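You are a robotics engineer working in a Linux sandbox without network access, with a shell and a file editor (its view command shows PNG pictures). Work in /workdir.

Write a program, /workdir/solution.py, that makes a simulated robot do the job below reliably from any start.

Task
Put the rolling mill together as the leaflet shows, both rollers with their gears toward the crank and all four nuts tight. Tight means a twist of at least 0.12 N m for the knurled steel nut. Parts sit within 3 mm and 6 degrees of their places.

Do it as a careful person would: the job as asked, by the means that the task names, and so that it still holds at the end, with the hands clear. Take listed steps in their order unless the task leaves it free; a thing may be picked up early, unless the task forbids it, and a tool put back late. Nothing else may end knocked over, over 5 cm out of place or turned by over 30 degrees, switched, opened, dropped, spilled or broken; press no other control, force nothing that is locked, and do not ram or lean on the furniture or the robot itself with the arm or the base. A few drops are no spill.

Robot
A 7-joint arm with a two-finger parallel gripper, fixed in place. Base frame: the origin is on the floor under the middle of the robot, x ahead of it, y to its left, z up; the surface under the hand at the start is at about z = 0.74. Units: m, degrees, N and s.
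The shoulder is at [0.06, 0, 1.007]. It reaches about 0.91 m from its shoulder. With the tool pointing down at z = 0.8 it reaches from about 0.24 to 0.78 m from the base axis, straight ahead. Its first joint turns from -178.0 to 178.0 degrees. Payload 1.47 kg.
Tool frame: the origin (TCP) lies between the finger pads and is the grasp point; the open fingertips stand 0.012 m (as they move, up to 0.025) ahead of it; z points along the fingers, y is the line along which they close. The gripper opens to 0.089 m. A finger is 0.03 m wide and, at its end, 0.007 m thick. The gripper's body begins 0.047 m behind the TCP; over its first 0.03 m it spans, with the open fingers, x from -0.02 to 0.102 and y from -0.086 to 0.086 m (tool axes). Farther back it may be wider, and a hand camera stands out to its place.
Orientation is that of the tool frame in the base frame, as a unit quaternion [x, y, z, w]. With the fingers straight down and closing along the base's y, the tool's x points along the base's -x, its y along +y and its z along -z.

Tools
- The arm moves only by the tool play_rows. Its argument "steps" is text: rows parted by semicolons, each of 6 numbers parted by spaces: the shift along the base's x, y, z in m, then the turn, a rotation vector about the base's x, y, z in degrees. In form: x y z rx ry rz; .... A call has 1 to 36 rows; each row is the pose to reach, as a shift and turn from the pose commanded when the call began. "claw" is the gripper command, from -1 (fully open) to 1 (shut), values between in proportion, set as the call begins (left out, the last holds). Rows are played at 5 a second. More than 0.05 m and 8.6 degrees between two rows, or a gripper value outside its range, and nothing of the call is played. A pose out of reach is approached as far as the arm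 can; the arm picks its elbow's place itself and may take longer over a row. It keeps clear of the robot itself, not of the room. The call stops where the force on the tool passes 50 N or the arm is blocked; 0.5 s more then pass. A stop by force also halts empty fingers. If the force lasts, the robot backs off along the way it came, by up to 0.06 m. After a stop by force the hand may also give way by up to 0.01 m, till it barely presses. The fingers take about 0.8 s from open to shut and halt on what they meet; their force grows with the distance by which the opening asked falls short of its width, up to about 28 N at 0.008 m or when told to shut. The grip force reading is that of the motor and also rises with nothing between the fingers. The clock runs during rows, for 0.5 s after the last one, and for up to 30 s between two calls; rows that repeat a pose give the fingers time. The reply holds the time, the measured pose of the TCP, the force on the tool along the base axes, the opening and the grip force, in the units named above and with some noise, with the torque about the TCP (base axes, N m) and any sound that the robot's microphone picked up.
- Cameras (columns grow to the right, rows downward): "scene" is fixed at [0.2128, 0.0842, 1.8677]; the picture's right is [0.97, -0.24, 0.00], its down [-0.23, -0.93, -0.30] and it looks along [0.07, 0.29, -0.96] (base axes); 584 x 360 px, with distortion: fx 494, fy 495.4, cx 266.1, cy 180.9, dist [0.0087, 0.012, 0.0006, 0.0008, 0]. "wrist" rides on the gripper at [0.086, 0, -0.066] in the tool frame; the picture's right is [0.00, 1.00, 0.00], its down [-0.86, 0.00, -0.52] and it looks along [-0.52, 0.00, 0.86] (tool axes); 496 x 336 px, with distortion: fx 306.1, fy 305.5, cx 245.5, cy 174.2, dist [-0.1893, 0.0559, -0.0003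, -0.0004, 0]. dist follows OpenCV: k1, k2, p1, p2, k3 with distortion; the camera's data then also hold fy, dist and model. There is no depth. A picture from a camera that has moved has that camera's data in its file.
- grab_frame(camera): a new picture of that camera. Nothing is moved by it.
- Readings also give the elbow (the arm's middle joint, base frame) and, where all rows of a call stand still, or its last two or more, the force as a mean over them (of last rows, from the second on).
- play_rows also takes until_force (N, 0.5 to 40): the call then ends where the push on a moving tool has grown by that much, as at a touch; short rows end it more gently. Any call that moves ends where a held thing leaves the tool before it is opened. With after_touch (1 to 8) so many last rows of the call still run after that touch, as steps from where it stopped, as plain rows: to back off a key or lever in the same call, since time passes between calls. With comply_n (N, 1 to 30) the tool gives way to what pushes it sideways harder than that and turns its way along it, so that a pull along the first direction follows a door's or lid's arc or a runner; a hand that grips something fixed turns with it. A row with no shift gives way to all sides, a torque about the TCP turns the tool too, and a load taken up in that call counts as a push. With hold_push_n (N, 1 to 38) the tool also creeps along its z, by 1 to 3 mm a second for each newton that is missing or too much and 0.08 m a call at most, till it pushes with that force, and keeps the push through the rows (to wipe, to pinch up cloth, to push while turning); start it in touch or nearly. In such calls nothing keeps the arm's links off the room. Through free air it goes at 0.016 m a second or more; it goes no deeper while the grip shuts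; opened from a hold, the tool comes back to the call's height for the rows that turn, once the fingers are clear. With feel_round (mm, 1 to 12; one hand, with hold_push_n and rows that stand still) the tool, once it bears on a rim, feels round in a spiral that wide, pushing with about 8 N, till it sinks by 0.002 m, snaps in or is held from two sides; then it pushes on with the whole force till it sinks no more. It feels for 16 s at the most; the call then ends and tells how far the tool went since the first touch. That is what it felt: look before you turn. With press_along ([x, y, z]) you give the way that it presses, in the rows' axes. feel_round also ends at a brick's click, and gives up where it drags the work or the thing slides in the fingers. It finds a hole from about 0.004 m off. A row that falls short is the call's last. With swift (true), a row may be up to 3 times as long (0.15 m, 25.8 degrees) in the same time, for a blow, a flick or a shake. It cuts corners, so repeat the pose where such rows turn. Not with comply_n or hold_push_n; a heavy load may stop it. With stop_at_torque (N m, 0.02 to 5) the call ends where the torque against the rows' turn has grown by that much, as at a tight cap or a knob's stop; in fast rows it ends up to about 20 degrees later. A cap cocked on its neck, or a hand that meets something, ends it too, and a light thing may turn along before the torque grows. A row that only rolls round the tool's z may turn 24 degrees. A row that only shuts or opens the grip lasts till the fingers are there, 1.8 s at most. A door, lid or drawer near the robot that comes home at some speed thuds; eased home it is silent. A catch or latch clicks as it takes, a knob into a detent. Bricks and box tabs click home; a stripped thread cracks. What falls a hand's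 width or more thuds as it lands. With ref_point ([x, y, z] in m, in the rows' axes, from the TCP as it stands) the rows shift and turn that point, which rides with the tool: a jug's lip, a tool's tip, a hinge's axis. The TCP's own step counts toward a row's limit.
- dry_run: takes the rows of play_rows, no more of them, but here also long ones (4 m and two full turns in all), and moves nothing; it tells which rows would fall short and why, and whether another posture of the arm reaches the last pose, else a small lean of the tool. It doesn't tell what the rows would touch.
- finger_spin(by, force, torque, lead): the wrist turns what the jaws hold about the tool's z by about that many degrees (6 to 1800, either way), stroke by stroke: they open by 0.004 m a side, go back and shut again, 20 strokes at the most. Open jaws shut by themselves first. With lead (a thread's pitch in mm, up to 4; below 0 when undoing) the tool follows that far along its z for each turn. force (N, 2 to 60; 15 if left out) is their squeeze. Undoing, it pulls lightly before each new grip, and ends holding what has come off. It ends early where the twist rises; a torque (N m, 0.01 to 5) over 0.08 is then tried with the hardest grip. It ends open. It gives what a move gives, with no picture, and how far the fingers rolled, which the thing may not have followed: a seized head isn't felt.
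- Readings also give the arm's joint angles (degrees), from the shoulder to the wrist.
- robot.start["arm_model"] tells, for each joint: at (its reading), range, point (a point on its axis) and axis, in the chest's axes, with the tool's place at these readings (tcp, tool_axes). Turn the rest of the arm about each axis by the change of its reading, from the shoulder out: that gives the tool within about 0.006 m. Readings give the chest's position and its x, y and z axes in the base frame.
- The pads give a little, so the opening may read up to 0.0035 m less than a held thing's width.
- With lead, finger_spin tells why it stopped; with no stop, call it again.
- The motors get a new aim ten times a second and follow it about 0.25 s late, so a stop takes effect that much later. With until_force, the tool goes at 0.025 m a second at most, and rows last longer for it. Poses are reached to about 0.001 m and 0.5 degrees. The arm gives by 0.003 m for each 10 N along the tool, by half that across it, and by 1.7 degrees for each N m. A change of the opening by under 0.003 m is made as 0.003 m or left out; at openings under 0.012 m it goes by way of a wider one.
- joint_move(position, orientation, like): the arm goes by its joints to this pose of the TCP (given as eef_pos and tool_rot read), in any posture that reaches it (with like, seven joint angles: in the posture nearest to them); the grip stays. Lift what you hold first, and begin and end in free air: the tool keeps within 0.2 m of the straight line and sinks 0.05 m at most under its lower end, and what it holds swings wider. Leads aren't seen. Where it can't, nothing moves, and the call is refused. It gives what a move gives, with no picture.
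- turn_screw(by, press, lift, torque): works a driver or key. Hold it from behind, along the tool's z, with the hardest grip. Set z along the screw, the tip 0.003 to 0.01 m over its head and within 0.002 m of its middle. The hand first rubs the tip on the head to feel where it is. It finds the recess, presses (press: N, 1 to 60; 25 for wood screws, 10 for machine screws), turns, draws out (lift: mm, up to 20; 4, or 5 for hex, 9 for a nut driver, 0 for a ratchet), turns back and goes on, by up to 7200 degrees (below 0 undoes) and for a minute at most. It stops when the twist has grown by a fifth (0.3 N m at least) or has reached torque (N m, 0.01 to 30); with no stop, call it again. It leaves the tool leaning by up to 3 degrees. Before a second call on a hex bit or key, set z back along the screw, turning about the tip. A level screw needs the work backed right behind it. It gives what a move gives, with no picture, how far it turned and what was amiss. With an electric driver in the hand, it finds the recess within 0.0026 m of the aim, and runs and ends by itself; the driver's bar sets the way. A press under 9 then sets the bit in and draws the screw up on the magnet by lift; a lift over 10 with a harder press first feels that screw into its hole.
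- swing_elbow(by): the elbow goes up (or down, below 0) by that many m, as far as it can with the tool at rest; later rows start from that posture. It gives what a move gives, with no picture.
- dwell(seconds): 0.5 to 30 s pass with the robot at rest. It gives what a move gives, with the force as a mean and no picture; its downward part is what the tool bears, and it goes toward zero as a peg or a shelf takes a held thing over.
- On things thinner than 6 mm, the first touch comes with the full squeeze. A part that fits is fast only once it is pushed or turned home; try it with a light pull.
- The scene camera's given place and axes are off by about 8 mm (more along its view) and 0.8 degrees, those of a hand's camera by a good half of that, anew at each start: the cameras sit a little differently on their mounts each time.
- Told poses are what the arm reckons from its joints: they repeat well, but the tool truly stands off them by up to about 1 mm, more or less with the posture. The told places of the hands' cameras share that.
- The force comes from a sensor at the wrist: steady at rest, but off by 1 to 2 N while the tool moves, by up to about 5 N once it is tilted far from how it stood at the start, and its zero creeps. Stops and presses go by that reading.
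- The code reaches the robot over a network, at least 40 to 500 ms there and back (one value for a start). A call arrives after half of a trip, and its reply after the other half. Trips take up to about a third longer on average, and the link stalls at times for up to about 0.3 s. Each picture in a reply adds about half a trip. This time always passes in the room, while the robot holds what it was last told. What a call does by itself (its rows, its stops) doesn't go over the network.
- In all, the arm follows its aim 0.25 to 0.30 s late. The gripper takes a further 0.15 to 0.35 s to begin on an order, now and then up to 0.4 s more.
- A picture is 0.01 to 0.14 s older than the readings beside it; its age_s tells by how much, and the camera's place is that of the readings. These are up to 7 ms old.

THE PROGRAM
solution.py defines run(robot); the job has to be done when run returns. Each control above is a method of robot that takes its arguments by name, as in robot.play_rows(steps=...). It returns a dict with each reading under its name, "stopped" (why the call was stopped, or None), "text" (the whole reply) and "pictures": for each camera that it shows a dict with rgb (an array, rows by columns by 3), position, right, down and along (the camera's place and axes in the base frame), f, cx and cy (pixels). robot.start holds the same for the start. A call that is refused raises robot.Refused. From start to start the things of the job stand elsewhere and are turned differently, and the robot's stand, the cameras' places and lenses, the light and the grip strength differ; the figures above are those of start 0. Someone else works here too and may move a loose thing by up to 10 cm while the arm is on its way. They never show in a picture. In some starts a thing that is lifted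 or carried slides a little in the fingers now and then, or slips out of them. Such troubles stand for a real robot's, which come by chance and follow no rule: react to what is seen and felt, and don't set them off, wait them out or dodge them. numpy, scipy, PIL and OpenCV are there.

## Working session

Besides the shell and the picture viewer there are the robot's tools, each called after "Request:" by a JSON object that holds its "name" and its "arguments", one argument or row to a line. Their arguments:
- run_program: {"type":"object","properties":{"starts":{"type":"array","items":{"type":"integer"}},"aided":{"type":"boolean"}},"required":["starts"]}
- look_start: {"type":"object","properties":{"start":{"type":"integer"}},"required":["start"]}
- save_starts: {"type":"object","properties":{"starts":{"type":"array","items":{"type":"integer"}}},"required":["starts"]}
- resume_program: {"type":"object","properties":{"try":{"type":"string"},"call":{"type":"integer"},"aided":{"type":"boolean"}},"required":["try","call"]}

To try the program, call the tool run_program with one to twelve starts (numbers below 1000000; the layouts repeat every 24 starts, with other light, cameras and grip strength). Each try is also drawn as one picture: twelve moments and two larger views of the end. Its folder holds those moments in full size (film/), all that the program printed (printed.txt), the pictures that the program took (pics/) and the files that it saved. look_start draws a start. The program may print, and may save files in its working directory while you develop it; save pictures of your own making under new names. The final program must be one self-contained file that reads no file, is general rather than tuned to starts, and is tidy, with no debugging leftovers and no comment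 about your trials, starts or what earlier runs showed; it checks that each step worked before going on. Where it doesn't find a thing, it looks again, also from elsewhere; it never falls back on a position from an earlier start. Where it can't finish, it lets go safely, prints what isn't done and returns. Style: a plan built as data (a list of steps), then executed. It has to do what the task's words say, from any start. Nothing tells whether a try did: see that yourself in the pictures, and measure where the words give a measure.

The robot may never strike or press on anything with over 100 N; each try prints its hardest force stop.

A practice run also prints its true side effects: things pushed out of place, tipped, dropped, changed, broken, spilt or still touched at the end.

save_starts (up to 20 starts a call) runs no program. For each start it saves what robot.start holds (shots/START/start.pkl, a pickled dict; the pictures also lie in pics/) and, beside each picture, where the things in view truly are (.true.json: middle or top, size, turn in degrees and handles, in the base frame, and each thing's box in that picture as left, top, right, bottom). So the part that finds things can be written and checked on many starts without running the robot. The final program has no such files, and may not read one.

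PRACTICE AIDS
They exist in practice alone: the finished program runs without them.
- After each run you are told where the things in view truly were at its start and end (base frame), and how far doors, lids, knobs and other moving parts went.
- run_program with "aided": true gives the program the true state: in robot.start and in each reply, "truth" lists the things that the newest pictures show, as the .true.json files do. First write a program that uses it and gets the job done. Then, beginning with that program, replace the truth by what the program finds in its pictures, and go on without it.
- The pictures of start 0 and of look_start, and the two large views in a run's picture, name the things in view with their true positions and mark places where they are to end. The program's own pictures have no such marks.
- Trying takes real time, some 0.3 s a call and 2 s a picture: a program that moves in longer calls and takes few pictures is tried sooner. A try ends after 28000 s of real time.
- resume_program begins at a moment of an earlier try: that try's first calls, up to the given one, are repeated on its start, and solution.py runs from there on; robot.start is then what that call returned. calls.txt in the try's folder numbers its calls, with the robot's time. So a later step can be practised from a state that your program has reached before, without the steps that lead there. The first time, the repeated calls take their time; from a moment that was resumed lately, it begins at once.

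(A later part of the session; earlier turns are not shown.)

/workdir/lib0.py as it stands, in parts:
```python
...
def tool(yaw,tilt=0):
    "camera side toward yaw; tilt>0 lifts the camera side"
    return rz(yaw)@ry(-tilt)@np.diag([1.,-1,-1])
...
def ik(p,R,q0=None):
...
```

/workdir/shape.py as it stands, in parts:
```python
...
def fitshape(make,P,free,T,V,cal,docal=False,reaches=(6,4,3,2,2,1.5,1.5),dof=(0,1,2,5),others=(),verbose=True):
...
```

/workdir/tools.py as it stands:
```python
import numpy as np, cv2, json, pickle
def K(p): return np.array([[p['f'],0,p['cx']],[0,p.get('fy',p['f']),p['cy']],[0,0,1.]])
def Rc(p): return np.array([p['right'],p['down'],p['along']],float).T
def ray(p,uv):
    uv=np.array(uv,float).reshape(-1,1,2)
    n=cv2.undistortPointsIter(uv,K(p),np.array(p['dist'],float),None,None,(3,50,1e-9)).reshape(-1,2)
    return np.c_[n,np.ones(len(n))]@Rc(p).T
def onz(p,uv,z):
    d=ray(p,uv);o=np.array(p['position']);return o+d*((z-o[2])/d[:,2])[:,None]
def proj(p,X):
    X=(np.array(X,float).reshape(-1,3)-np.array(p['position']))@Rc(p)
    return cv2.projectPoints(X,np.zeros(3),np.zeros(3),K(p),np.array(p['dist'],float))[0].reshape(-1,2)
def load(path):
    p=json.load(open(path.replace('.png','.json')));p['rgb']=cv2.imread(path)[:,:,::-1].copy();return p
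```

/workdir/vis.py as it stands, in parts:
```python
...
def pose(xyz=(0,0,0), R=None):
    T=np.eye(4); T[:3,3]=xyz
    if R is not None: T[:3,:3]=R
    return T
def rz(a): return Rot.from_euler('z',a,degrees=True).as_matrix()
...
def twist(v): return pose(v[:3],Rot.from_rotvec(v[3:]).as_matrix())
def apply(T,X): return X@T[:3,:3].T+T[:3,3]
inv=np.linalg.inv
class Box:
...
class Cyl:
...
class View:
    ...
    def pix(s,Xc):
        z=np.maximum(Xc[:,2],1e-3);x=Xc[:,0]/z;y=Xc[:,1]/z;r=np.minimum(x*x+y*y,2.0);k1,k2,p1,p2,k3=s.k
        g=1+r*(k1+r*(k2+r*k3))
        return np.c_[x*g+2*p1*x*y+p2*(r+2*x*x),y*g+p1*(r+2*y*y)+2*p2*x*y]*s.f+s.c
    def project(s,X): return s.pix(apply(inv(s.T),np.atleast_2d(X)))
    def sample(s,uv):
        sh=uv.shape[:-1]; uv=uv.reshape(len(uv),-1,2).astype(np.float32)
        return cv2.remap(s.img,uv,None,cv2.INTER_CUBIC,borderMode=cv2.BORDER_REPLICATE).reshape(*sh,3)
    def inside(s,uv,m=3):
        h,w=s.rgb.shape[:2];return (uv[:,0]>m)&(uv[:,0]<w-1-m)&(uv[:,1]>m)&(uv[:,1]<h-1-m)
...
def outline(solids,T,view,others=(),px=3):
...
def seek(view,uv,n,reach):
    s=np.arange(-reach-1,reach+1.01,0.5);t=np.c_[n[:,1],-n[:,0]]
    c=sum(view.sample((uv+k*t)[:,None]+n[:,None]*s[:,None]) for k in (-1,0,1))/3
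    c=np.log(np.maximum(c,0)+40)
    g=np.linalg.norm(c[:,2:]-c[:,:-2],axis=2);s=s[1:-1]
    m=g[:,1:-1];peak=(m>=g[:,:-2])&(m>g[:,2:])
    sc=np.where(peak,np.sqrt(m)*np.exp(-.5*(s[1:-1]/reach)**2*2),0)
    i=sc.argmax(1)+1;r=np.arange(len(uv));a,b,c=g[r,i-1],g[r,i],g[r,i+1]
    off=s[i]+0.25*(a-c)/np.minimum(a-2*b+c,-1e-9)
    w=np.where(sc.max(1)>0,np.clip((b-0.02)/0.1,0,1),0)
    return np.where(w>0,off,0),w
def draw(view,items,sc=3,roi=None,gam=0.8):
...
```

```bash
cd /workdir; cat > m2.py <<'E'
from shape import *
import pickle
log=pickle.load(open('runs/005_start3/log.pkl','rb'))
V=[View(l['pic']) for l in log]
T,cal=pickle.load(open('m1.pkl','rb'))
def mill(p):
    s=[Box([p['x0'],p['y0'],0],[p['x1'],p['y1'],p['H']]),Box([p['tx']-p['tw'],p['ty']-p['tl'],0],[p['tx']+p['tw'],p['ty']+p['tl'],p['th']])]
    for k in (-1,1):
        s.append(Cyl([p['tx'],p['ty']+k*p['by']],p['br'],p['th'],p['bh']))
        for j in (-1,1):
            s.append(Cyl([j*p['px'],k*p['py']],p['pr'],p['H'],p['p1']))
            s.append(Cyl([j*p['px'],k*p['py']],p['tr'],p['p1'],p['ph']))
    s.append(Box([p['gx0'],p['gy0'],p['H']],[p['gx1'],p['gy1'],p['gh']]))
    return s
P=dict(x0=-68,x1=92,y0=-50,y1=62,H=20,tx=12,ty=6,tw=11,tl=88,th=6,by=80,br=4.5,bh=9,px=45,py=30,pr=3.7,tr=4,p1=113,ph=125.5,gx0=62,gx1=92,gy0=25,gy1=60,gh=65)
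P,T,cal=fitshape(mill,P,list(P),T,V[:12],cal,True,dof=(0,1,5))
P,T,cal=fitshape(mill,P,list(P),T,V[:12],cal,True,dof=(0,1,5),reaches=(2,1.5,1.5))
pickle.dump((T,cal),open('m2.pkl','wb'))
cv2.imwrite('v/m.png',np.hstack([draw(V[i],[(mill(P),T)],4,(250,150,230,260)) for i in (3,11)]))
E
python3 m2.py
```

```text
{'x0': -64.8, 'x1': 89.55, 'y0': -47.06, 'y1': 60.18, 'H': 23.54, 'tx': 11.67, 'ty': 6.24, 'tw': 11.38, 'tl': 88.59, 'th': 7.64, 'by': 79.28, 'br': 4.25, 'bh': 10.07, 'px': 44.4, 'py': 29.57, 'pr': 3.7, 'tr': 3.02, 'p1': 113.62, 'ph': 128.45, 'gx0': 63.03, 'gx1': 87.79, 'gy0': 26.65, 'gy1': 57.52, 'gh': 66.37}
pose [ 0.5158 -0.0688  0.74  ] [  0.     0.   -90.04] med res [0.32 0.29 0.27 0.28 0.38 0.3  0.3  0.29 0.39 0.3  0.27 0.38]
cal [-4.38 -0.87  2.52] [-0.416  0.182 -0.235]
{'x0': -64.8, 'x1': 89.57, 'y0': -47.07, 'y1': 60.19, 'H': 23.51, 'tx': 11.68, 'ty': 6.24, 'tw': 11.38, 'tl': 88.6, 'th': 7.62, 'by': 79.29, 'br': 4.25, 'bh': 10.05, 'px': 44.41, 'py': 29.57, 'pr': 3.7, 'tr': 3.02, 'p1': 113.64, 'ph': 128.45, 'gx0': 63.04, 'gx1': 87.78, 'gy0': 26.7, 'gy1': 57.54, 'gh': 66.36}
pose [ 0.5158 -0.0688  0.74  ] [  0.     0.   -90.04] med res [0.32 0.29 0.26 0.28 0.38 0.3  0.31 0.29 0.38 0.29 0.27 0.39]
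cal [-4.38 -0.87  2.5 ] [-0.416  0.182 -0.234]
```

View /workdir/v/m.png

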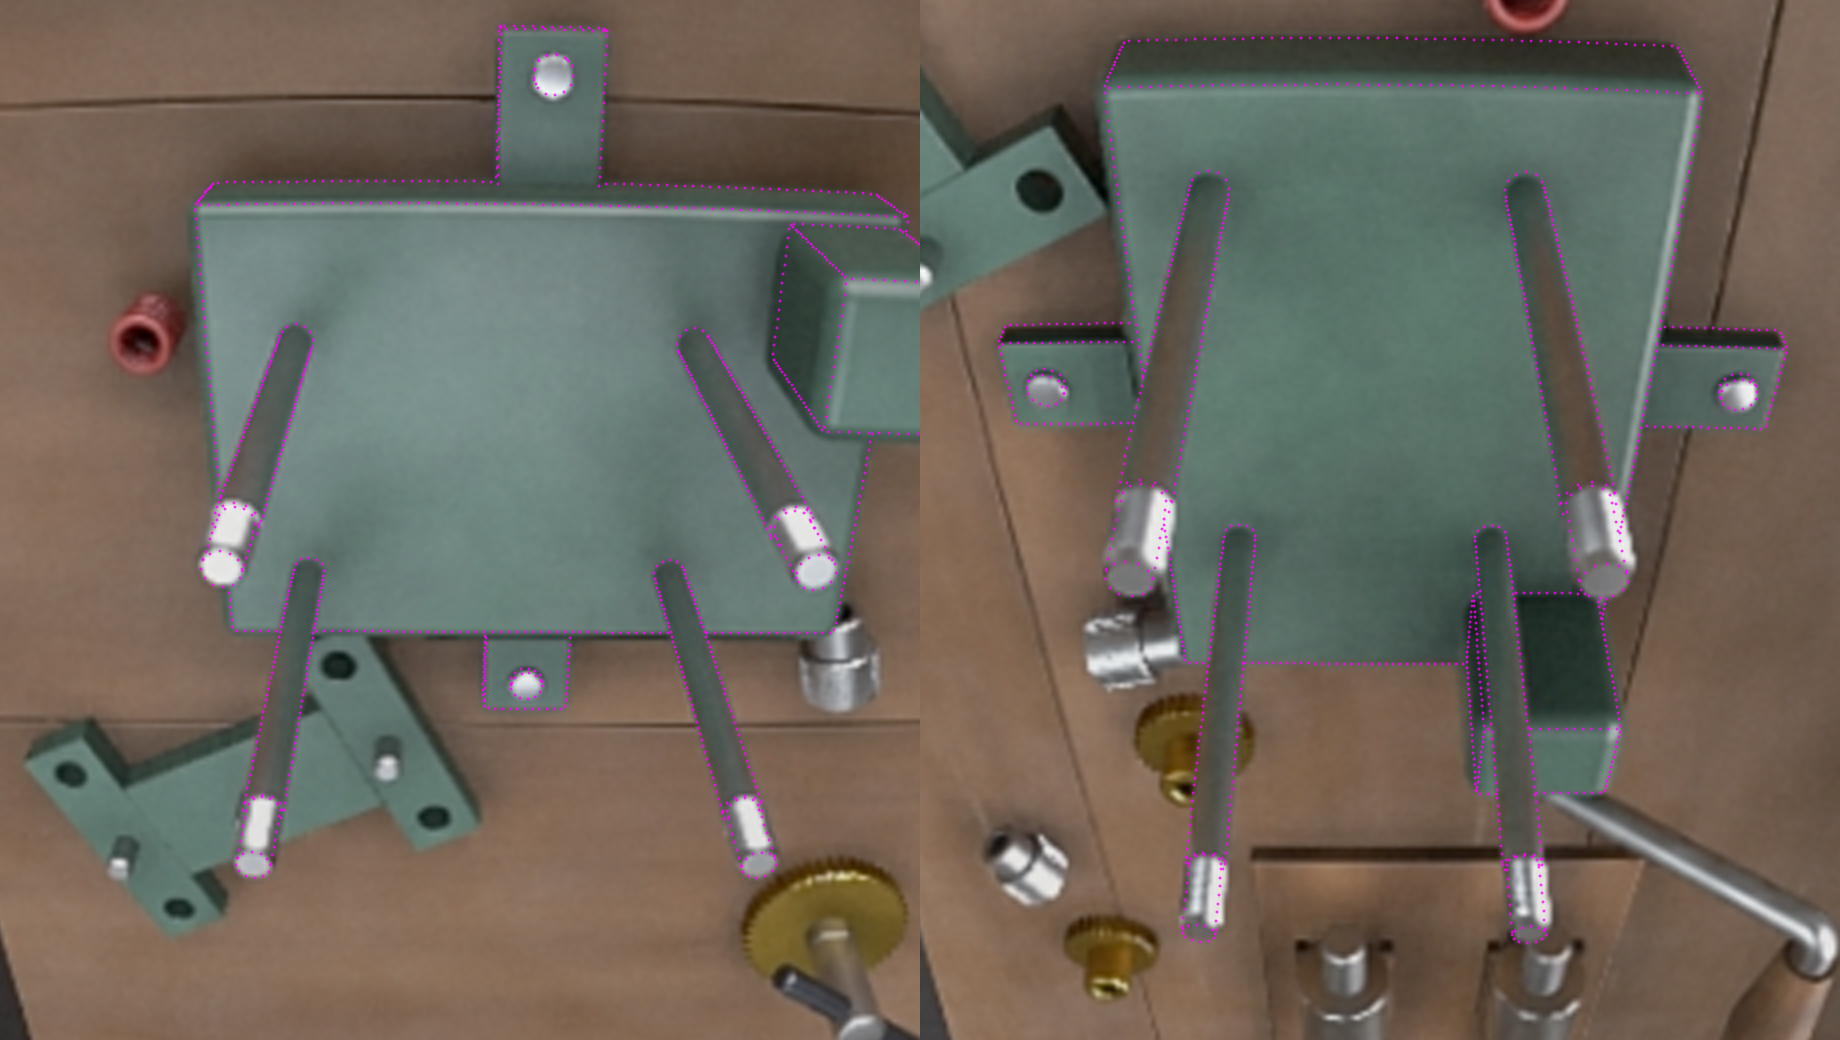

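```bash
cd /workdir; cat > m3.py <<'E'
from shape import *
import pickle
from scipy.optimize import least_squares
from scipy.sparse import lil_matrix
log=pickle.load(open('runs/005_start3/log.pkl','rb'))
V=[View(l['pic']) for l in log[:34]]
T,cal=pickle.load(open('m2.pkl','rb'))
# model-free check: table-plane patches matched between views
for v in V: v.T=v.told@cal
def top(v,c,n,s,z=.74):
    g=(np.arange(n)-(n-1)/2)*s;X=np.stack([*np.meshgrid(g+c[0],g+c[1]),np.full((n,n),z)],-1).reshape(-1,3)
    uv=v.project(X);ok=v.inside(uv)
    return (v.sample(uv.reshape(n,n,2))*ok.reshape(n,n,1)).clip(0,255).astype(np.uint8)
def block(p):
    s=[Box([-p['w'],-p['l'],0],[p['w'],-p['g'],p['h']]),Box([-p['w'],p['g'],0],[p['w'],p['l'],p['h']]),Box([-p['w'],-p['g'],0],[p['w'],p['g'],p['h']-5],0)]
    return s+[Cyl([0,k*p['s']],p['r'],p['h'],p['h']) for k in (-1,1)]
def cap(p):
    return [Box([-p['w'],-p['l'],0],[p['w'],p['l'],p['h']])]+[Cyl([0,k*p['s']],p['r'],p['h'],p['h']) for k in (-1,1)]
def bridge(p):
    s=[Box([-p['x0'],-p['b'],0],[p['x0'],p['b'],p['h']])]
    for k in (-1,1):
        a,b=sorted([k*p['x0'],k*p['x1']]);s.append(Box([a,-p['l'],0],[b,p['l'],p['h']]))
        s.append(Cyl([k*p['qx'],0],p['qr'],p['h'],p['qh']))
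        for j in (-1,1): s.append(Cyl([k*p['px'],j*p['s']],p['r'],p['h'],p['h']))
    s.append(Cyl([0,0],p['cr'],p['h'],p['ch']))
    return s
ims=[]
for make,P,T,vs in [(block,dict(w=10,l=40,g=8,h=16,s=30,r=4.7),pose([.509,.149,.74],rz(79)),[4,5,6,7,8,12,13,14,15,16,17,18,19,20]),
  (block,dict(w=10,l=40,g=8,h=26,s=30,r=4.7),pose([.536,.261,.74],rz(-119)),[12,13,14,15,16,17,18,19,20,33]),
  (cap,dict(w=10,l=40,h=18,s=30,r=4.7),pose([.603,.145,.74],rz(-147)),[4,5,6,7,8,12,13,14,15,16,17,18,19,20]),
  (bridge,dict(x0=35,x1=56,b=17,l=40,h=10,qx=45,qr=3,qh=24,px=45,s=30,r=4.7,cr=3,ch=24),pose([.404,-.003,.74],rz(-64)),[0,2,3,4,6,7,8,9,10,21,22,23])]:
    P,T,_=fitshape(make,P,list(P),T,[V[i] for i in vs],cal,dof=(0,1,2,5))
    i=max(vs,key=lambda i:-np.linalg.norm(V[i].T[:3,3]-T[:3,3])-np.linalg.norm(V[i].project(T[:3,3])-[248,168])*1e-3)
    ims.append(draw(V[i],[(make(P),T)],4,(*V[i].project(T[:3,3])[0],220,180)))
cv2.imwrite('v/m.png',np.vstack([np.hstack(ims[:2]),np.hstack(ims[2:])]))
E
python3 m3.py
```

```text
{'w': 9.84, 'l': 39.77, 'g': 7.59, 'h': 15.09, 's': 29.76, 'r': 4.44}
pose [0.5083 0.1495 0.739 ] [ 0.    0.   79.31] med res [0.44 0.48 0.53 0.6  0.5  0.59 0.2  0.31 0.91 0.52 0.74 0.29 0.42 0.26]
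{'w': 10.03, 'l': 39.77, 'g': 7.7, 'h': 25.3, 's': 30.18, 'r': 4.56}
pose [0.535  0.2603 0.738 ] [   0.      0.   -119.31] med res [0.12 0.16 0.48 0.55 0.62 0.13 0.29]
{'w': 9.74, 'l': 39.24, 'h': 18.35, 's': 29.64, 'r': 4.42}
pose [0.6021 0.1459 0.7375] [   0.      0.   -146.79] med res [0.76 0.89 0.47 0.4  0.44 0.54 0.75 0.68 0.68 0.29 0.24 0.31 0.13 0.41]
{'x0': 33.89, 'x1': 55.13, 'b': 18.75, 'l': 39.17, 'h': 11.73, 'qx': 44.73, 'qr': 3.67, 'qh': 22.47, 'px': 44.38, 's': 29.67, 'r': 4.59, 'cr': 3.77, 'ch': 21.95}
pose [ 0.4034 -0.0024  0.7388] [  0.    0.  -64.1] med res [0.46 0.31 0.38 0.4  0.63 0.88 0.64 0.45 0.48 0.39 0.26 0.24]
```

View /workdir/v/m.png

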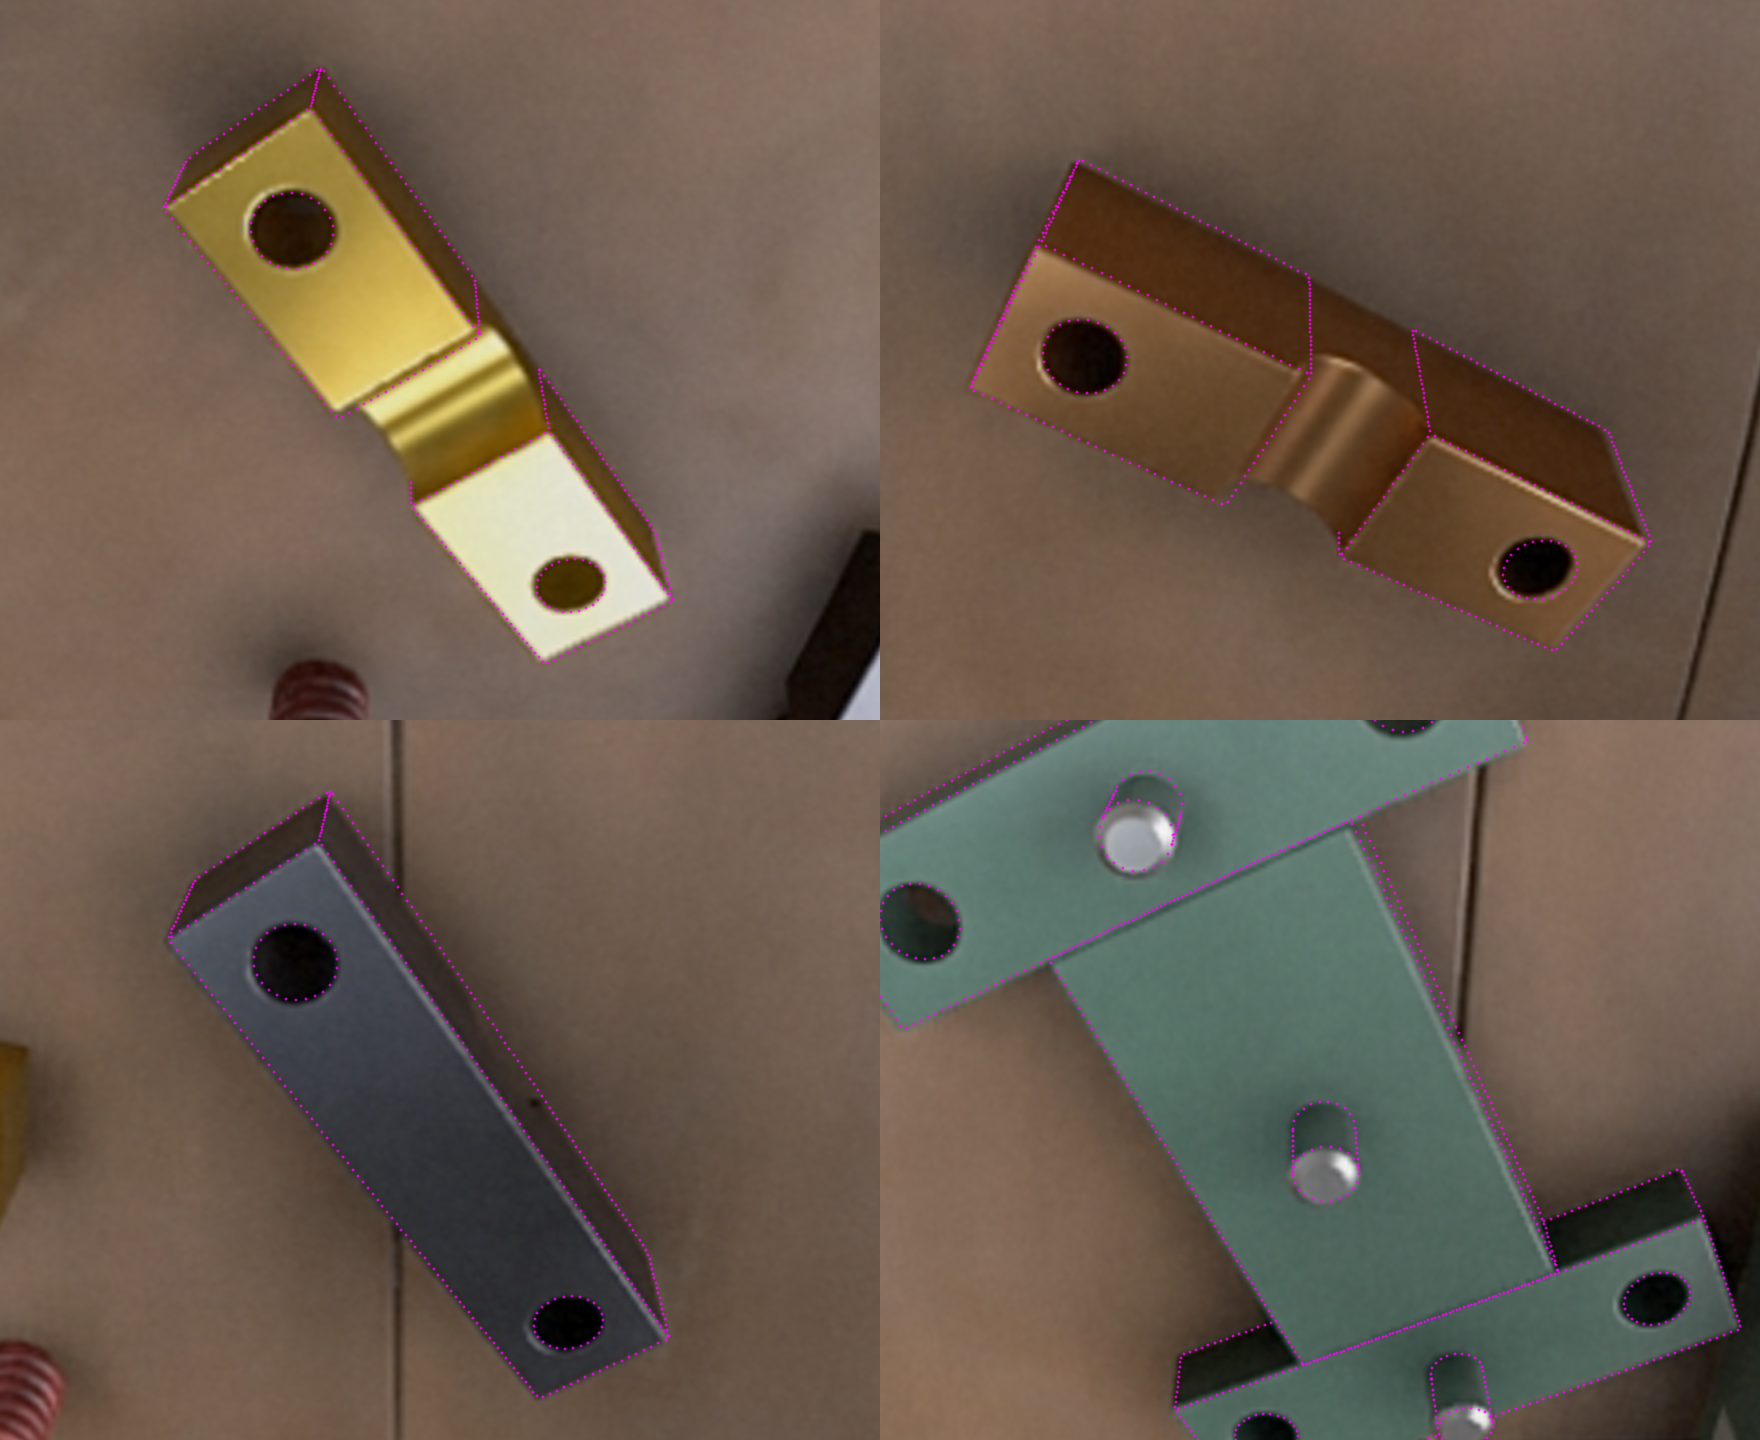

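```bash
cd /workdir; cat > m4.py <<'E'
from shape import *
import pickle,sys
log=pickle.load(open('runs/005_start3/log.pkl','rb'))
V=[View(l['pic']) for l in log[:34]]
T,cal=pickle.load(open('m2.pkl','rb'))
def block(h): return [Box([-10,-40,0],[10,-7.7,h]),Box([-10,7.7,0],[10,40,h]),Box([-10,-8,0],[10,8,h-8],0)]+[Cyl([0,k*30],4.6,h,h,edges=3) for k in (-1,1)]
cap=[Box([-10,-40,0],[10,40,18])]+[Cyl([0,k*30],4.6,18,18,edges=3) for k in (-1,1)]
br=[Box([-34,-19,0],[34,19,12]),Box([34,-40,0],[56,40,12]),Box([-56,-40,0],[-34,40,12])]+[Cyl([x,0],3.75,12,23) for x in(-45,0,45)]+[Cyl([x,y],4.6,12,12,edges=3) for x in(-45,45) for y in (-30,30)]
mill=[Box([-66,-48,0],[91,61,22],.2),Box([.5,-83.7,0],[23.5,96,6]),Box([63,26,22],[90,59,65],0)]+[Cyl([x,y],3.75,22,113) for x in(-45,45) for y in (-30,30)]+[Cyl([x,y],4,113,126,edges=0) for x in(-45,45) for y in (-30,30)]+[Cyl([x,y],3,128,128) for x in(-45,45) for y in (-30,30)]
O=[[mill,T],[br,pose([.4034,-.0024,.74],rz(-64))]]+[[s,pose([x,y,.74],rz(a))] for s,x,y,a in [(block(26),.536,.261,-119),(block(26),.433,.286,-143),(block(16),.509,.149,79),(block(16),.365,.21,-175),(cap,.603,.145,-147),(cap,.407,.116,-96)]]
def fingers(): return [Box([-16,44,-60],[16,60,13]),Box([-16,-60,-60],[16,-44,13])]
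MOUNT=pose([.086,0,-.066],np.array([[0,1,0],[-.856,0,-.517],[-.517,0,.856]]).T)
intr=int(sys.argv[1]);perview=int(sys.argv[2])
dv=[np.eye(4) for v in V]
for reach in (4,3,2,2,1.5,1.5,1.5):
    JJ=[];rr=[];ww=[];vi=[];n0=4*len(O);N=n0+6+5+3*len(V)
    for k,v in enumerate(V):
        v.T=dv[k]@v.told@cal
        for j,(so,T) in enumerate(O):
            X,uv,n,W,I,ok=outline(so,T,v,[(fingers(),v.told@inv(MOUNT))]+([(mill,O[0][1])] if j else []))
            if len(X)<20: continue
            off,w=seek(v,uv,n,reach);C=inv(v.T)@T;J=np.zeros((len(X),N))
            g=lambda C:((v.pix(apply(C,X))-uv)*n).sum(1)/1e-3
            for i,d in enumerate((0,1,2,5)): J[:,4*j+i]=g(C@twist(np.eye(6)[d]*1e-6))
            for d in range(6): J[:,n0+d]=g(inv(twist(np.eye(6)[d]*1e-6))@C)
            if intr:
                J[:,n0+6]=((uv-v.c)*n).sum(1)*1e-3;J[:,n0+7]=((uv-v.c)*n)[:,1]*1e-3;J[:,n0+8:n0+10]=n
                v.k[0]+=1e-6;J[:,n0+10]=g(C);v.k[0]-=1e-6
            if perview:
                for d in range(3): J[:,n0+11+3*k+d]=g(inv(twist(np.eye(6)[d]*1e-6)@v.T)@T)
            JJ.append(J);rr.append(off);ww.append(w*W);vi.append(np.full(len(X),k))
    J=np.vstack(JJ);r=np.concatenate(rr);w0=np.concatenate(ww);x=np.zeros(N);vi=np.concatenate(vi)
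    pr=np.r_[np.full(n0+11,1e-3),np.full(3*len(V),30.)];x0=np.r_[np.zeros(n0+11),np.concatenate([d[:3,3]*1000 for d in dv])]
    for it in range(5):
        e=r-J@x;w=w0/(1+(e/(reach*0.25))**2)**1.5
        x=np.linalg.solve(J.T@(J*w[:,None])+np.diag(pr),J.T@(w*r)-pr*x0)
    for j in range(len(O)):
        e=np.zeros(6);e[[0,1,2,5]]=x[4*j:4*j+4]*1e-3;O[j][1]=O[j][1]@twist(e)
    cal=cal@twist(x[n0:n0+6]*1e-3)
    for k,v in enumerate(V):
        v.f*=1+x[n0+6]*1e-3;v.f[1]*=1+x[n0+7]*1e-3;v.c+=x[n0+8:n0+10];v.k[0]+=x[n0+10]*1e-3;dv[k][:3,3]+=x[n0+11+3*k:n0+14+3*k]*1e-3
e=r-J@x
print('med res',np.round([np.median(np.abs(e[(vi==k)&(w0>.3)])) for k in np.unique(vi) if ((vi==k)&(w0>.3)).any()],2))
print('cal',np.round(cal[:3,3]*1000,2),np.round(Rot.from_matrix(cal[:3,:3]).as_rotvec(degrees=True),3),V[0].f,V[0].c,V[0].k, log[0]['pic']['f'],log[0]['pic']['fy'],log[0]['pic']['cx'],log[0]['pic']['cy'],log[0]['pic']['dist'])
for s,T in O: print(np.round(T[:3,3],4),np.round(Rot.from_matrix(T[:3,:3]).as_euler('xyz',degrees=True)[2],2))
if perview: print(np.round([d[:3,3]*1000 for d in dv[:24]],2).T)
pickle.dump((O[0][1],cal),open(f'm4_{intr}{perview}.pkl','wb'))
E
python3 m4.py 0 0; python3 m4.py 1 0; python3 m4.py 1 1
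```

```text
med res [0.35 0.29 0.25 0.24 0.36 0.28 0.32 0.35 0.35 0.22 0.27 0.33 0.39 0.38
 0.36 0.4  0.43 0.39 0.34 0.46 0.32 0.37 0.37 0.43 0.28 0.65 0.81 0.38
 0.74 0.41]
cal [-4.54 -1.   -0.6 ] [-0.436  0.205 -0.314] [306.1 305.5] [245.5 174.2] [-0.1893  0.0559 -0.0003 -0.0004  0.    ] 306.1 305.5 245.5 174.2 [-0.1893  0.0559 -0.0003 -0.0004  0.    ]
[ 0.5158 -0.0689  0.7407] -89.94
[ 0.4029 -0.0018  0.7393] -64.04
[0.5344 0.2615 0.7391] -119.05
[0.4318 0.2873 0.7396] -142.41
[0.5076 0.15   0.7391] 79.27
[0.3632 0.2109 0.7398] -174.67
[0.6019 0.1462 0.7387] -146.72
[0.4056 0.1172 0.7395] -96.17
med res [0.37 0.31 0.25 0.24 0.32 0.3  0.33 0.38 0.36 0.24 0.28 0.31 0.42 0.34
 0.37 0.41 0.35 0.39 0.33 0.42 0.28 0.34 0.35 0.41 0.53 0.45 0.38 0.64
 0.34 0.35]
cal [-4.66 -1.03 -1.44] [-0.541 -0.127 -0.319] [307.14694244 306.76342223] [243.53376027 174.73131211] [-0.18800232  0.0559     -0.0003     -0.0004      0.        ] 306.1 305.5 245.5 174.2 [-0.1893  0.0559 -0.0003 -0.0004  0.    ]
[ 0.5158 -0.0688  0.7405] -89.94
[ 0.4029 -0.0019  0.7392] -64.04
[0.5343 0.2615 0.739 ] -119.08
[0.4316 0.2872 0.7392] -142.53
[0.5075 0.15   0.7391] 79.28
[0.363  0.2106 0.7395] -174.82
[0.6018 0.1462 0.7387] -146.74
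[0.4057 0.1171 0.7394] -96.2
med res [0.34 0.29 0.23 0.23 0.28 0.25 0.32 0.31 0.33 0.19 0.25 0.3  0.29 0.33
 0.33 0.4  0.33 0.36 0.32 0.31 0.26 0.35 0.34 0.33 0.62 0.49 0.46 0.57
 0.37 0.32]
cal [-4.52 -1.07 -1.56] [-0.502 -0.113 -0.294] [307.1457469  306.62084224] [243.73406705 174.47365254] [-0.1886286  0.0559    -0.0003    -0.0004     0.       ] 306.1 305.5 245.5 174.2 [-0.1893  0.0559 -0.0003 -0.0004  0.    ]
[ 0.5158 -0.0689  0.7408] -89.98
[ 0.4029 -0.0018  0.7393] -64.06
[0.5344 0.2617 0.7391] -119.13
[0.4315 0.2874 0.7392] -142.53
[0.5074 0.1501 0.7392] 79.25
[0.3631 0.2108 0.7397] -174.91
[0.602  0.1463 0.7387] -146.76
[0.4057 0.1173 0.7395] -96.15
[[-0.01  0.15 -0.16 -0.09  0.21  0.05  0.01 -0.07 -0.09  0.12 -0.1  -0.
  -0.28  0.01 -0.02  0.02  0.03  0.04  0.03  0.26  0.01 -0.16  0.01  0.21]
 [-0.16 -0.02 -0.05 -0.01 -0.14  0.21 -0.01 -0.29 -0.15  0.09 -0.1  -0.14
   0.2   0.02  0.05  0.14  0.11  0.23  0.05  0.06  0.02  0.07 -0.05  0.02]
 [ 0.19  0.1  -0.02 -0.02  0.01  0.01 -0.04 -0.03 -0.06 -0.07  0.02  0.11
  -0.01 -0.12  0.11 -0.02  0.08 -0.07 -0.1  -0.01  0.07 -0.02 -0.04  0.12]]
```

```bash
cd /workdir; sed -i 's/c=np.log(np.maximum(c,0)+40)/c=c\/(c.mean((1,2),keepdims=True)+40)/' vis.py; python3 m4.py 0 0 | head -4; cat > m5.py <<'E'
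from shape import *
import pickle
log=pickle.load(open('runs/005_start3/log.pkl','rb'))
V=[View(l['pic']) for l in log[:34]]
TM,cal=pickle.load(open('m4_00.pkl','rb'))
for v in V: v.T=v.told@cal
def nut(p): return [Cyl([0,0],p['R'],-p['a'],p['a'],0),Cyl([0,0],p['r'],-p['b'],-p['a'],0),Cyl([0,0],p['h'],p['a'],p['a'],0),Cyl([0,0],p['h2'],-p['b'],-p['b'],0)]
def sg(p): return [Cyl([0,0],p['R'],0,p['t']),Cyl([0,0],p['r'],p['t'],p['H']),Cyl([0,0],p['h'],p['H'],p['H'])]
def lg(p): return [Cyl([0,0],p['R'],0,p['t']),Cyl([0,0],p['r'],p['t'],p['H']),Cyl([0,p['hz']],p['hr'],-p['l'],p['l'],0)]
def spring(p): return [Cyl([0,0],p['R'],0,p['H']),Cyl([0,0],p['h'],p['H'],p['H'])]
def roller(p): return [Cyl([0,0],p['R'],-p['b'],p['b'],0),Cyl([0,0],p['r'],-p['e'],p['g0'],0),Cyl([0,0],p['G'],p['g0'],p['g1'],0)]
def tray(p): return [Box([-p['l'],-p['w'],0],[p['l'],p['w'],p['h']])]
ims=[]
for make,P,T,vs,dof in [(nut,dict(R=10.5,a=8,r=7,b=17,h=4.5,h2=4.5),pose([.388,-.28,.7505],rz(-62)),[24,25,26,27,28,29,30],(0,1,2,5)),
  (sg,dict(R=16,t=6,r=7,H=24,h=4.5),pose([.416,-.354,.7395]),[24,25,26,27,28,29,30,31,32],(0,1)),
  (lg,dict(R=25,t=6,r=7,H=52,hz=46,hr=4,l=34),pose([.341,-.186,.7395],rz(-126)),[1,2,4,5,8,9,10,25,26],(0,1,5)),
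  (spring,dict(R=7.5,H=20,h=5),pose([.538,.095,.7395]),[4,5,6,7,9,12,13,14,18,19,20],(0,1)),
  (roller,dict(R=17,b=33,r=7,e=56,g0=60,g1=72,G=17),pose([.509,-.366,.7645],rz(-92)),[27,28,29,30,31,32],(0,1,2,5)),
  (tray,dict(l=75,w=62,h=5),pose([.546,-.366,.7395],rz(-90)),[0,4,25,27,28,29,30,31,32],(0,1,5))]:
    P,T,_=fitshape(make,P,list(P),T,[V[i] for i in vs],cal,dof=dof,reaches=(8,8,6,4,3,2,2,1.5))
    print(np.round(apply(inv(TM),T[:3,3])*1000,1))
    i=max(vs,key=lambda i:-np.linalg.norm(V[i].T[:3,3]-T[:3,3])-np.linalg.norm(V[i].project(T[:3,3])-[248,168])*1e-3)
    sc=6 if make in (nut,sg,spring,lg) else 2
    ims.append(draw(V[i],[(make(P),T)],sc,(*V[i].project(T[:3,3]+[0,0,.01])[0],600/sc,600/sc)))
cv2.imwrite('v/m.png',np.vstack([np.hstack(ims[:3]),np.hstack(ims[3:])]))
E
python3 m5.py
```

```text
med res [0.37 0.32 0.24 0.22 0.34 0.26 0.27 0.35 0.31 0.29 0.32 0.29 0.48 0.32
 0.3  0.35 0.44 0.39 0.33 0.51 0.44 0.43 0.41 0.49 0.45 0.69 1.03 0.41
 0.87 0.36]
cal [-4.43 -1.01 -0.58] [-0.429  0.183 -0.29 ] [306.1 305.5] [245.5 174.2] [-0.1893  0.0559 -0.0003 -0.0004  0.    ] 306.1 305.5 245.5 174.2 [-0.1893  0.0559 -0.0003 -0.0004  0.    ]
{'R': 7.9, 'a': 7.15, 'r': 6.11, 'b': 13.64, 'h': 6.15, 'h2': 4.5}
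pose [ 0.3888 -0.2798  0.75  ] [  0.     0.   -60.36] med res [0.58 0.4  0.58 0.63 0.89 0.69 0.79]
[ 210.9 -127.2    9.3]
{'R': 17.15, 't': 7.62, 'r': 8.59, 'H': 23.74, 'h': 4.93}
pose [ 0.4156 -0.3534  0.7395] [0. 0. 0.] med res [0.45 0.47 0.36 0.51 0.47 0.41 0.46 0.42 0.4 ]
[ 284.5 -100.4   -1.2]
{'R': 27.1, 't': 8.15, 'r': 7.62, 'H': 51.55, 'hz': 44.48, 'hr': 4.35, 'l': 32.93}
pose [ 0.3408 -0.1855  0.7395] [   0.      0.   -126.26] med res [0.34 0.3  0.33 0.47 0.28 0.38 0.43 0.36 0.33]
[ 116.6 -175.1   -1.2]
{'R': 6.19, 'H': 18.8, 'h': 4.3}
pose [0.5365 0.0953 0.7395] [0. 0. 0.] med res [0.57 0.51 0.49 0.6  0.59 0.41 0.55 0.62 0.41 0.57 0.56]
[-164.2   20.8   -1.2]
{'R': 17.42, 'b': 32.79, 'r': 7.85, 'e': 59.59, 'g0': 57.92, 'g1': 70.24, 'G': 15.7}
pose [ 0.5092 -0.3686  0.7644] [  0.     0.   -90.27] med res [0.38 0.37 0.27 0.45 0.37 0.28]
[299.7  -6.8  23.8]
{'l': 74.67, 'w': 65.5, 'h': 0.46}
pose [ 0.549  -0.3629  0.7395] [  0.     0.   -89.97] med res [1.29 0.13 0.77 0.96 0.35 0.89 0.58 0.53 0.41]
[294.1  33.1  -1.2]
```

View /workdir/v/m.png

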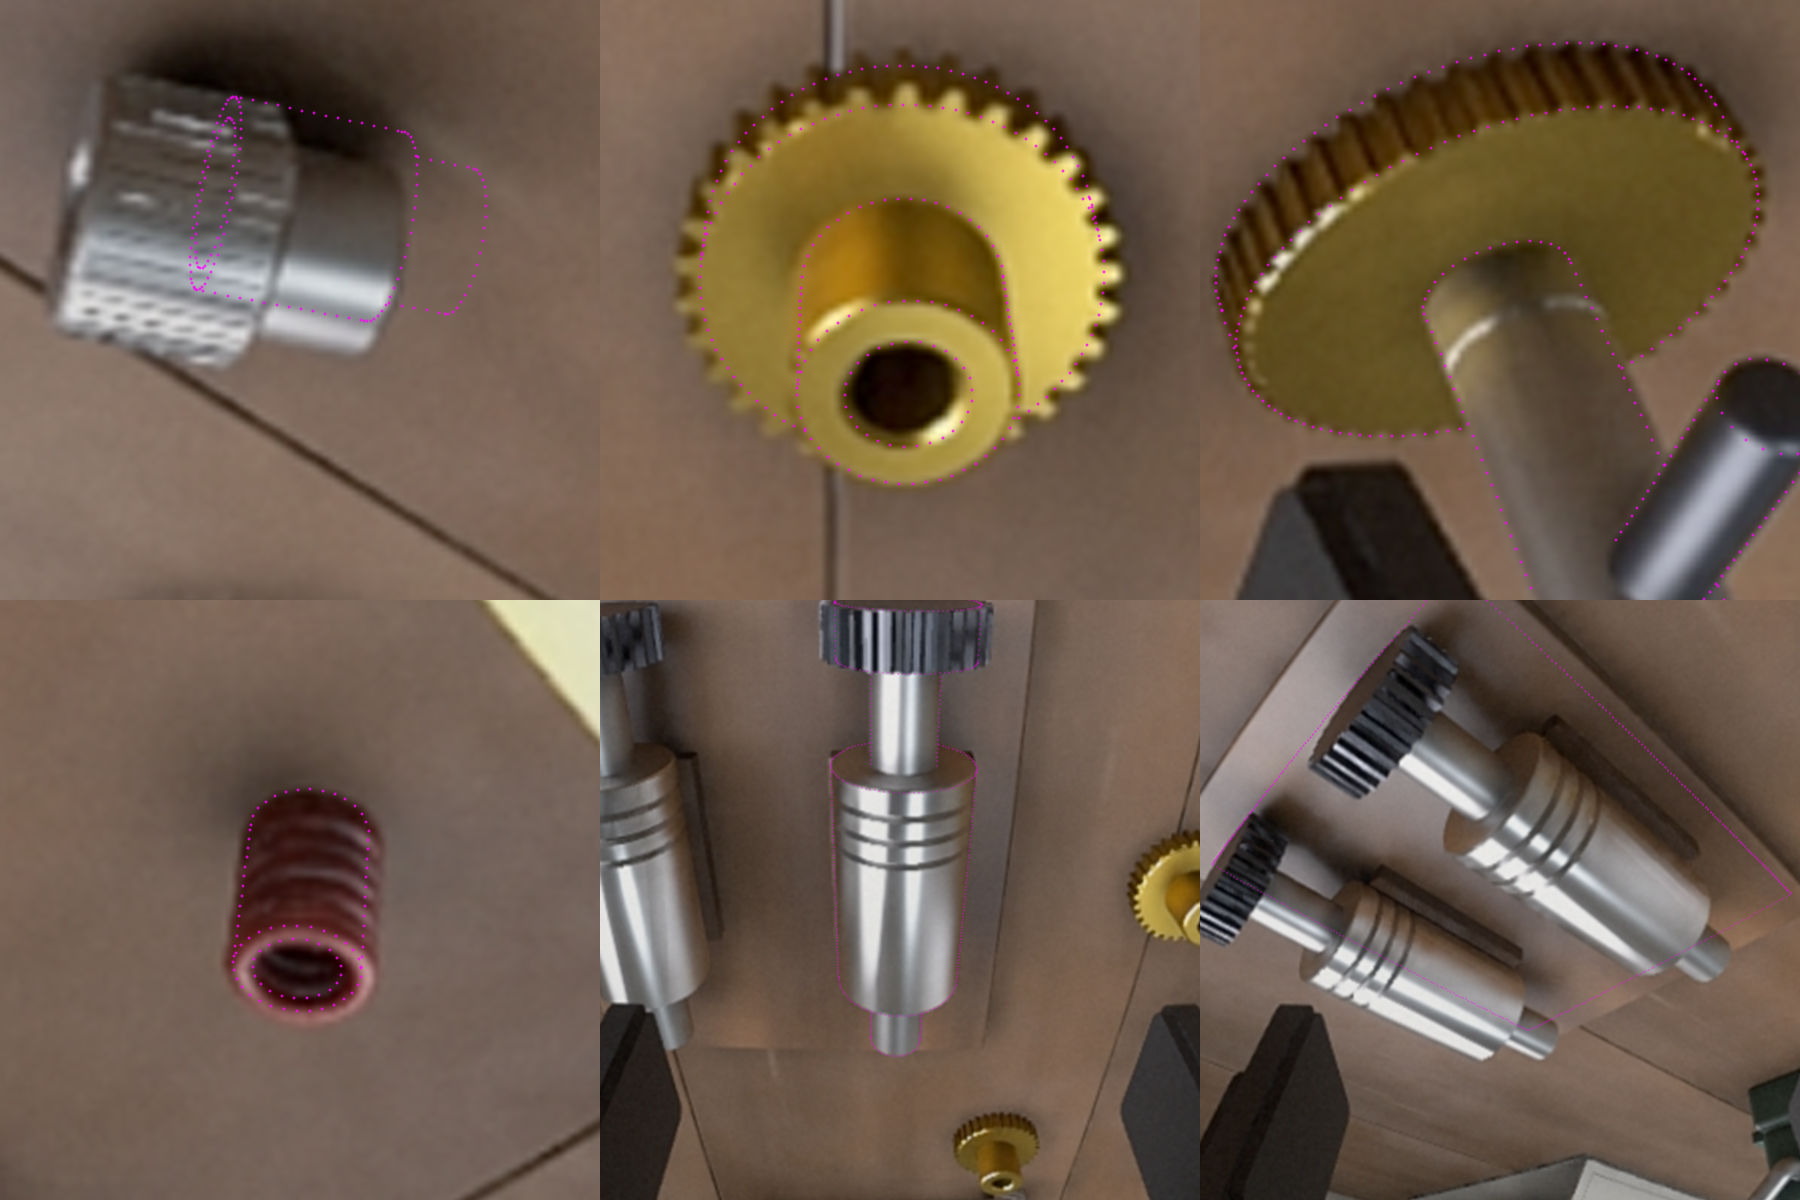

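```bash
cd /workdir
cat > m6.py <<'E'
from shape import *
import pickle
log=pickle.load(open('runs/005_start3/log.pkl','rb'))
V=[View(l['pic']) for l in log[:34]]
TM,cal=pickle.load(open('m4_00.pkl','rb'))
for v in V: v.T=v.told@cal
def nut(p): return [Cyl([0,0],p['R'],-p['a'],p['a'],0),Cyl([0,0],p['r'],-p['b'],-p['a'],0),Cyl([0,0],p['h'],p['a'],p['a'],0)]
from tools import onz
v=V[25];print(onz(dict(position=v.T[:3,3],right=v.T[:3,0],down=v.T[:3,1],along=v.T[:3,2],f=v.f[0],fy=v.f[1],cx=v.c[0],cy=v.c[1],dist=v.k),[[233,172],[262,178]],.7505))
P=dict(R=11,a=8,r=8,b=18,h=4.5);T=pose([.3905,-.2895,.7505],rz(-62));vs=[24,25,26,27,28,29,30]
P,T,_=fitshape(nut,P,[],T,[V[i] for i in vs],cal,dof=(0,1,5),reaches=(6,4,3,2))
P,T,_=fitshape(nut,P,list(P),T,[V[i] for i in vs],cal,dof=(0,1,2,5),reaches=(3,2,2,1.5))
ims=[draw(V[i],[(nut(P),T)],5,(*V[i].project(T[:3,3])[0],80,80)) for i in vs[:6]]
cv2.imwrite('v/m.png',np.vstack([np.hstack(ims[:3]),np.hstack(ims[3:])]))
from lib0 import ik,tool
for m in [(.5,-.1),(.5,.15),(.6,0)]:
  for h in [-90,-70,-50,-30]:
    print(m,h,[None if q is None else np.round(q).astype(int).tolist() for q in [ik(np.array([*m,.88]),tool(h,t)) for t in (70,90)]])
E
python3 m6.py
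```

```text
[[ 0.3961947  -0.28671285  0.7505    ]
 [ 0.38852114 -0.27419745  0.7505    ]]
{}
pose [ 0.3908 -0.2901  0.7505] [  0.   0. -62.] med res [0.68 0.55 0.69 1.08 0.69 0.9  0.7 ]
{'R': 10.82, 'a': 7.73, 'r': 8.14, 'b': 17.29, 'h': 4.14}
pose [ 0.3909 -0.2901  0.7505] [  0.     0.   -62.31] med res [0.56 0.49 0.48 0.99 0.6  0.84 0.78]
(0.5, -0.1) -90 [[15, 21, 0, 124, -66, 82, 146], [20, 34, 0, 119, -72, 99, 155]]
(0.5, -0.1) -70 [[14, 11, 0, 140, -85, 70, 149], [20, 25, 0, 136, -90, 90, 161]]
(0.5, -0.1) -50 [[8, 1, 0, 152, -110, 58, 153], [16, 17, 0, 151, -113, 85, 169]]
(0.5, -0.1) -30 [[-3, -5, 0, 158, -145, 47, 164], None]
(0.5, 0.15) -90 [[42, 41, 0, 92, -46, 104, 146], [45, 54, 0, 82, -54, 119, 146]]
(0.5, 0.15) -70 [[46, 29, 0, 111, -58, 90, 145], [49, 42, 0, 105, -65, 105, 150]]
(0.5, 0.15) -50 [[46, 18, 0, 129, -74, 77, 146], [51, 32, 0, 124, -80, 95, 156]]
(0.5, 0.15) -30 [[43, 8, 0, 143, -95, 64, 149], [50, 22, 0, 141, -100, 87, 163]]
(0.6, 0) -90 [[23, 41, 0, 93, -60, 92, 138], [27, 53, 0, 86, -70, 107, 141]]
(0.6, 0) -70 [[23, 29, 0, 113, -75, 77, 140], [28, 40, 0, 109, -84, 94, 149]]
(0.6, 0) -50 [[20, 19, 0, 129, -96, 62, 145], [25, 30, 0, 127, -103, 84, 158]]
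(0.6, 0) -30 [[12, 11, 0, 138, -124, 50, 153], [19, 22, 0, 140, -130, 79, 167]]
```

View /workdir/v/m.png

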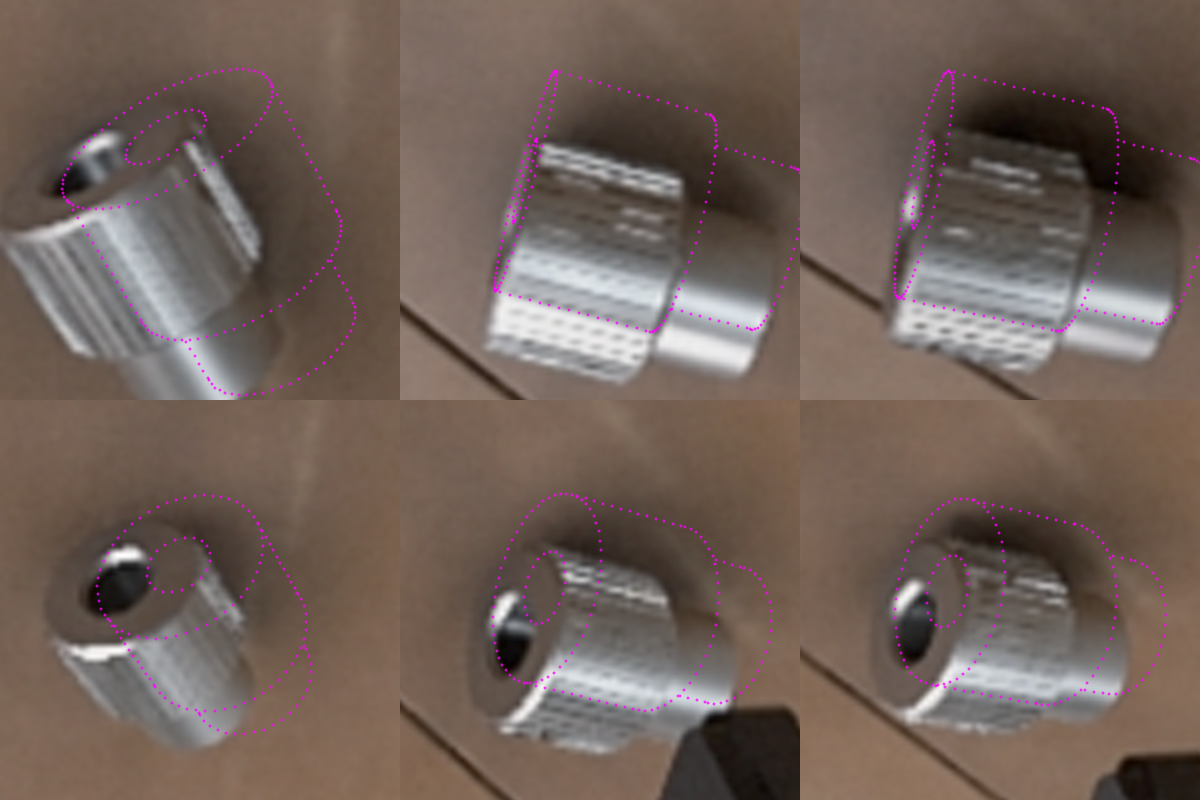

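```bash
cd /workdir; sed -i 's/T=pose(\[.3905,-.2895,.7505\],rz(-62))/T=pose([.3958,-.2868,.7500],rz(-60))/; s/reaches=(6,4,3,2))/reaches=(3,2,2))/; /^from lib0/,$d' m6.py; python3 m6.py
```

```text
[[ 0.3961947  -0.28671285  0.7505    ]
 [ 0.38852114 -0.27419745  0.7505    ]]
{}
pose [ 0.3967 -0.2868  0.75  ] [  0.     0.   -58.98] med res [0.55 0.8  0.78 0.68 0.64 0.8  0.53]
{'R': 10.49, 'a': 7.35, 'r': 7.39, 'b': 17.95, 'h': 4.62}
pose [ 0.3974 -0.2869  0.7498] [  0.     0.   -59.73] med res [0.54 0.5  0.52 0.59 0.49 0.41 0.71]
```

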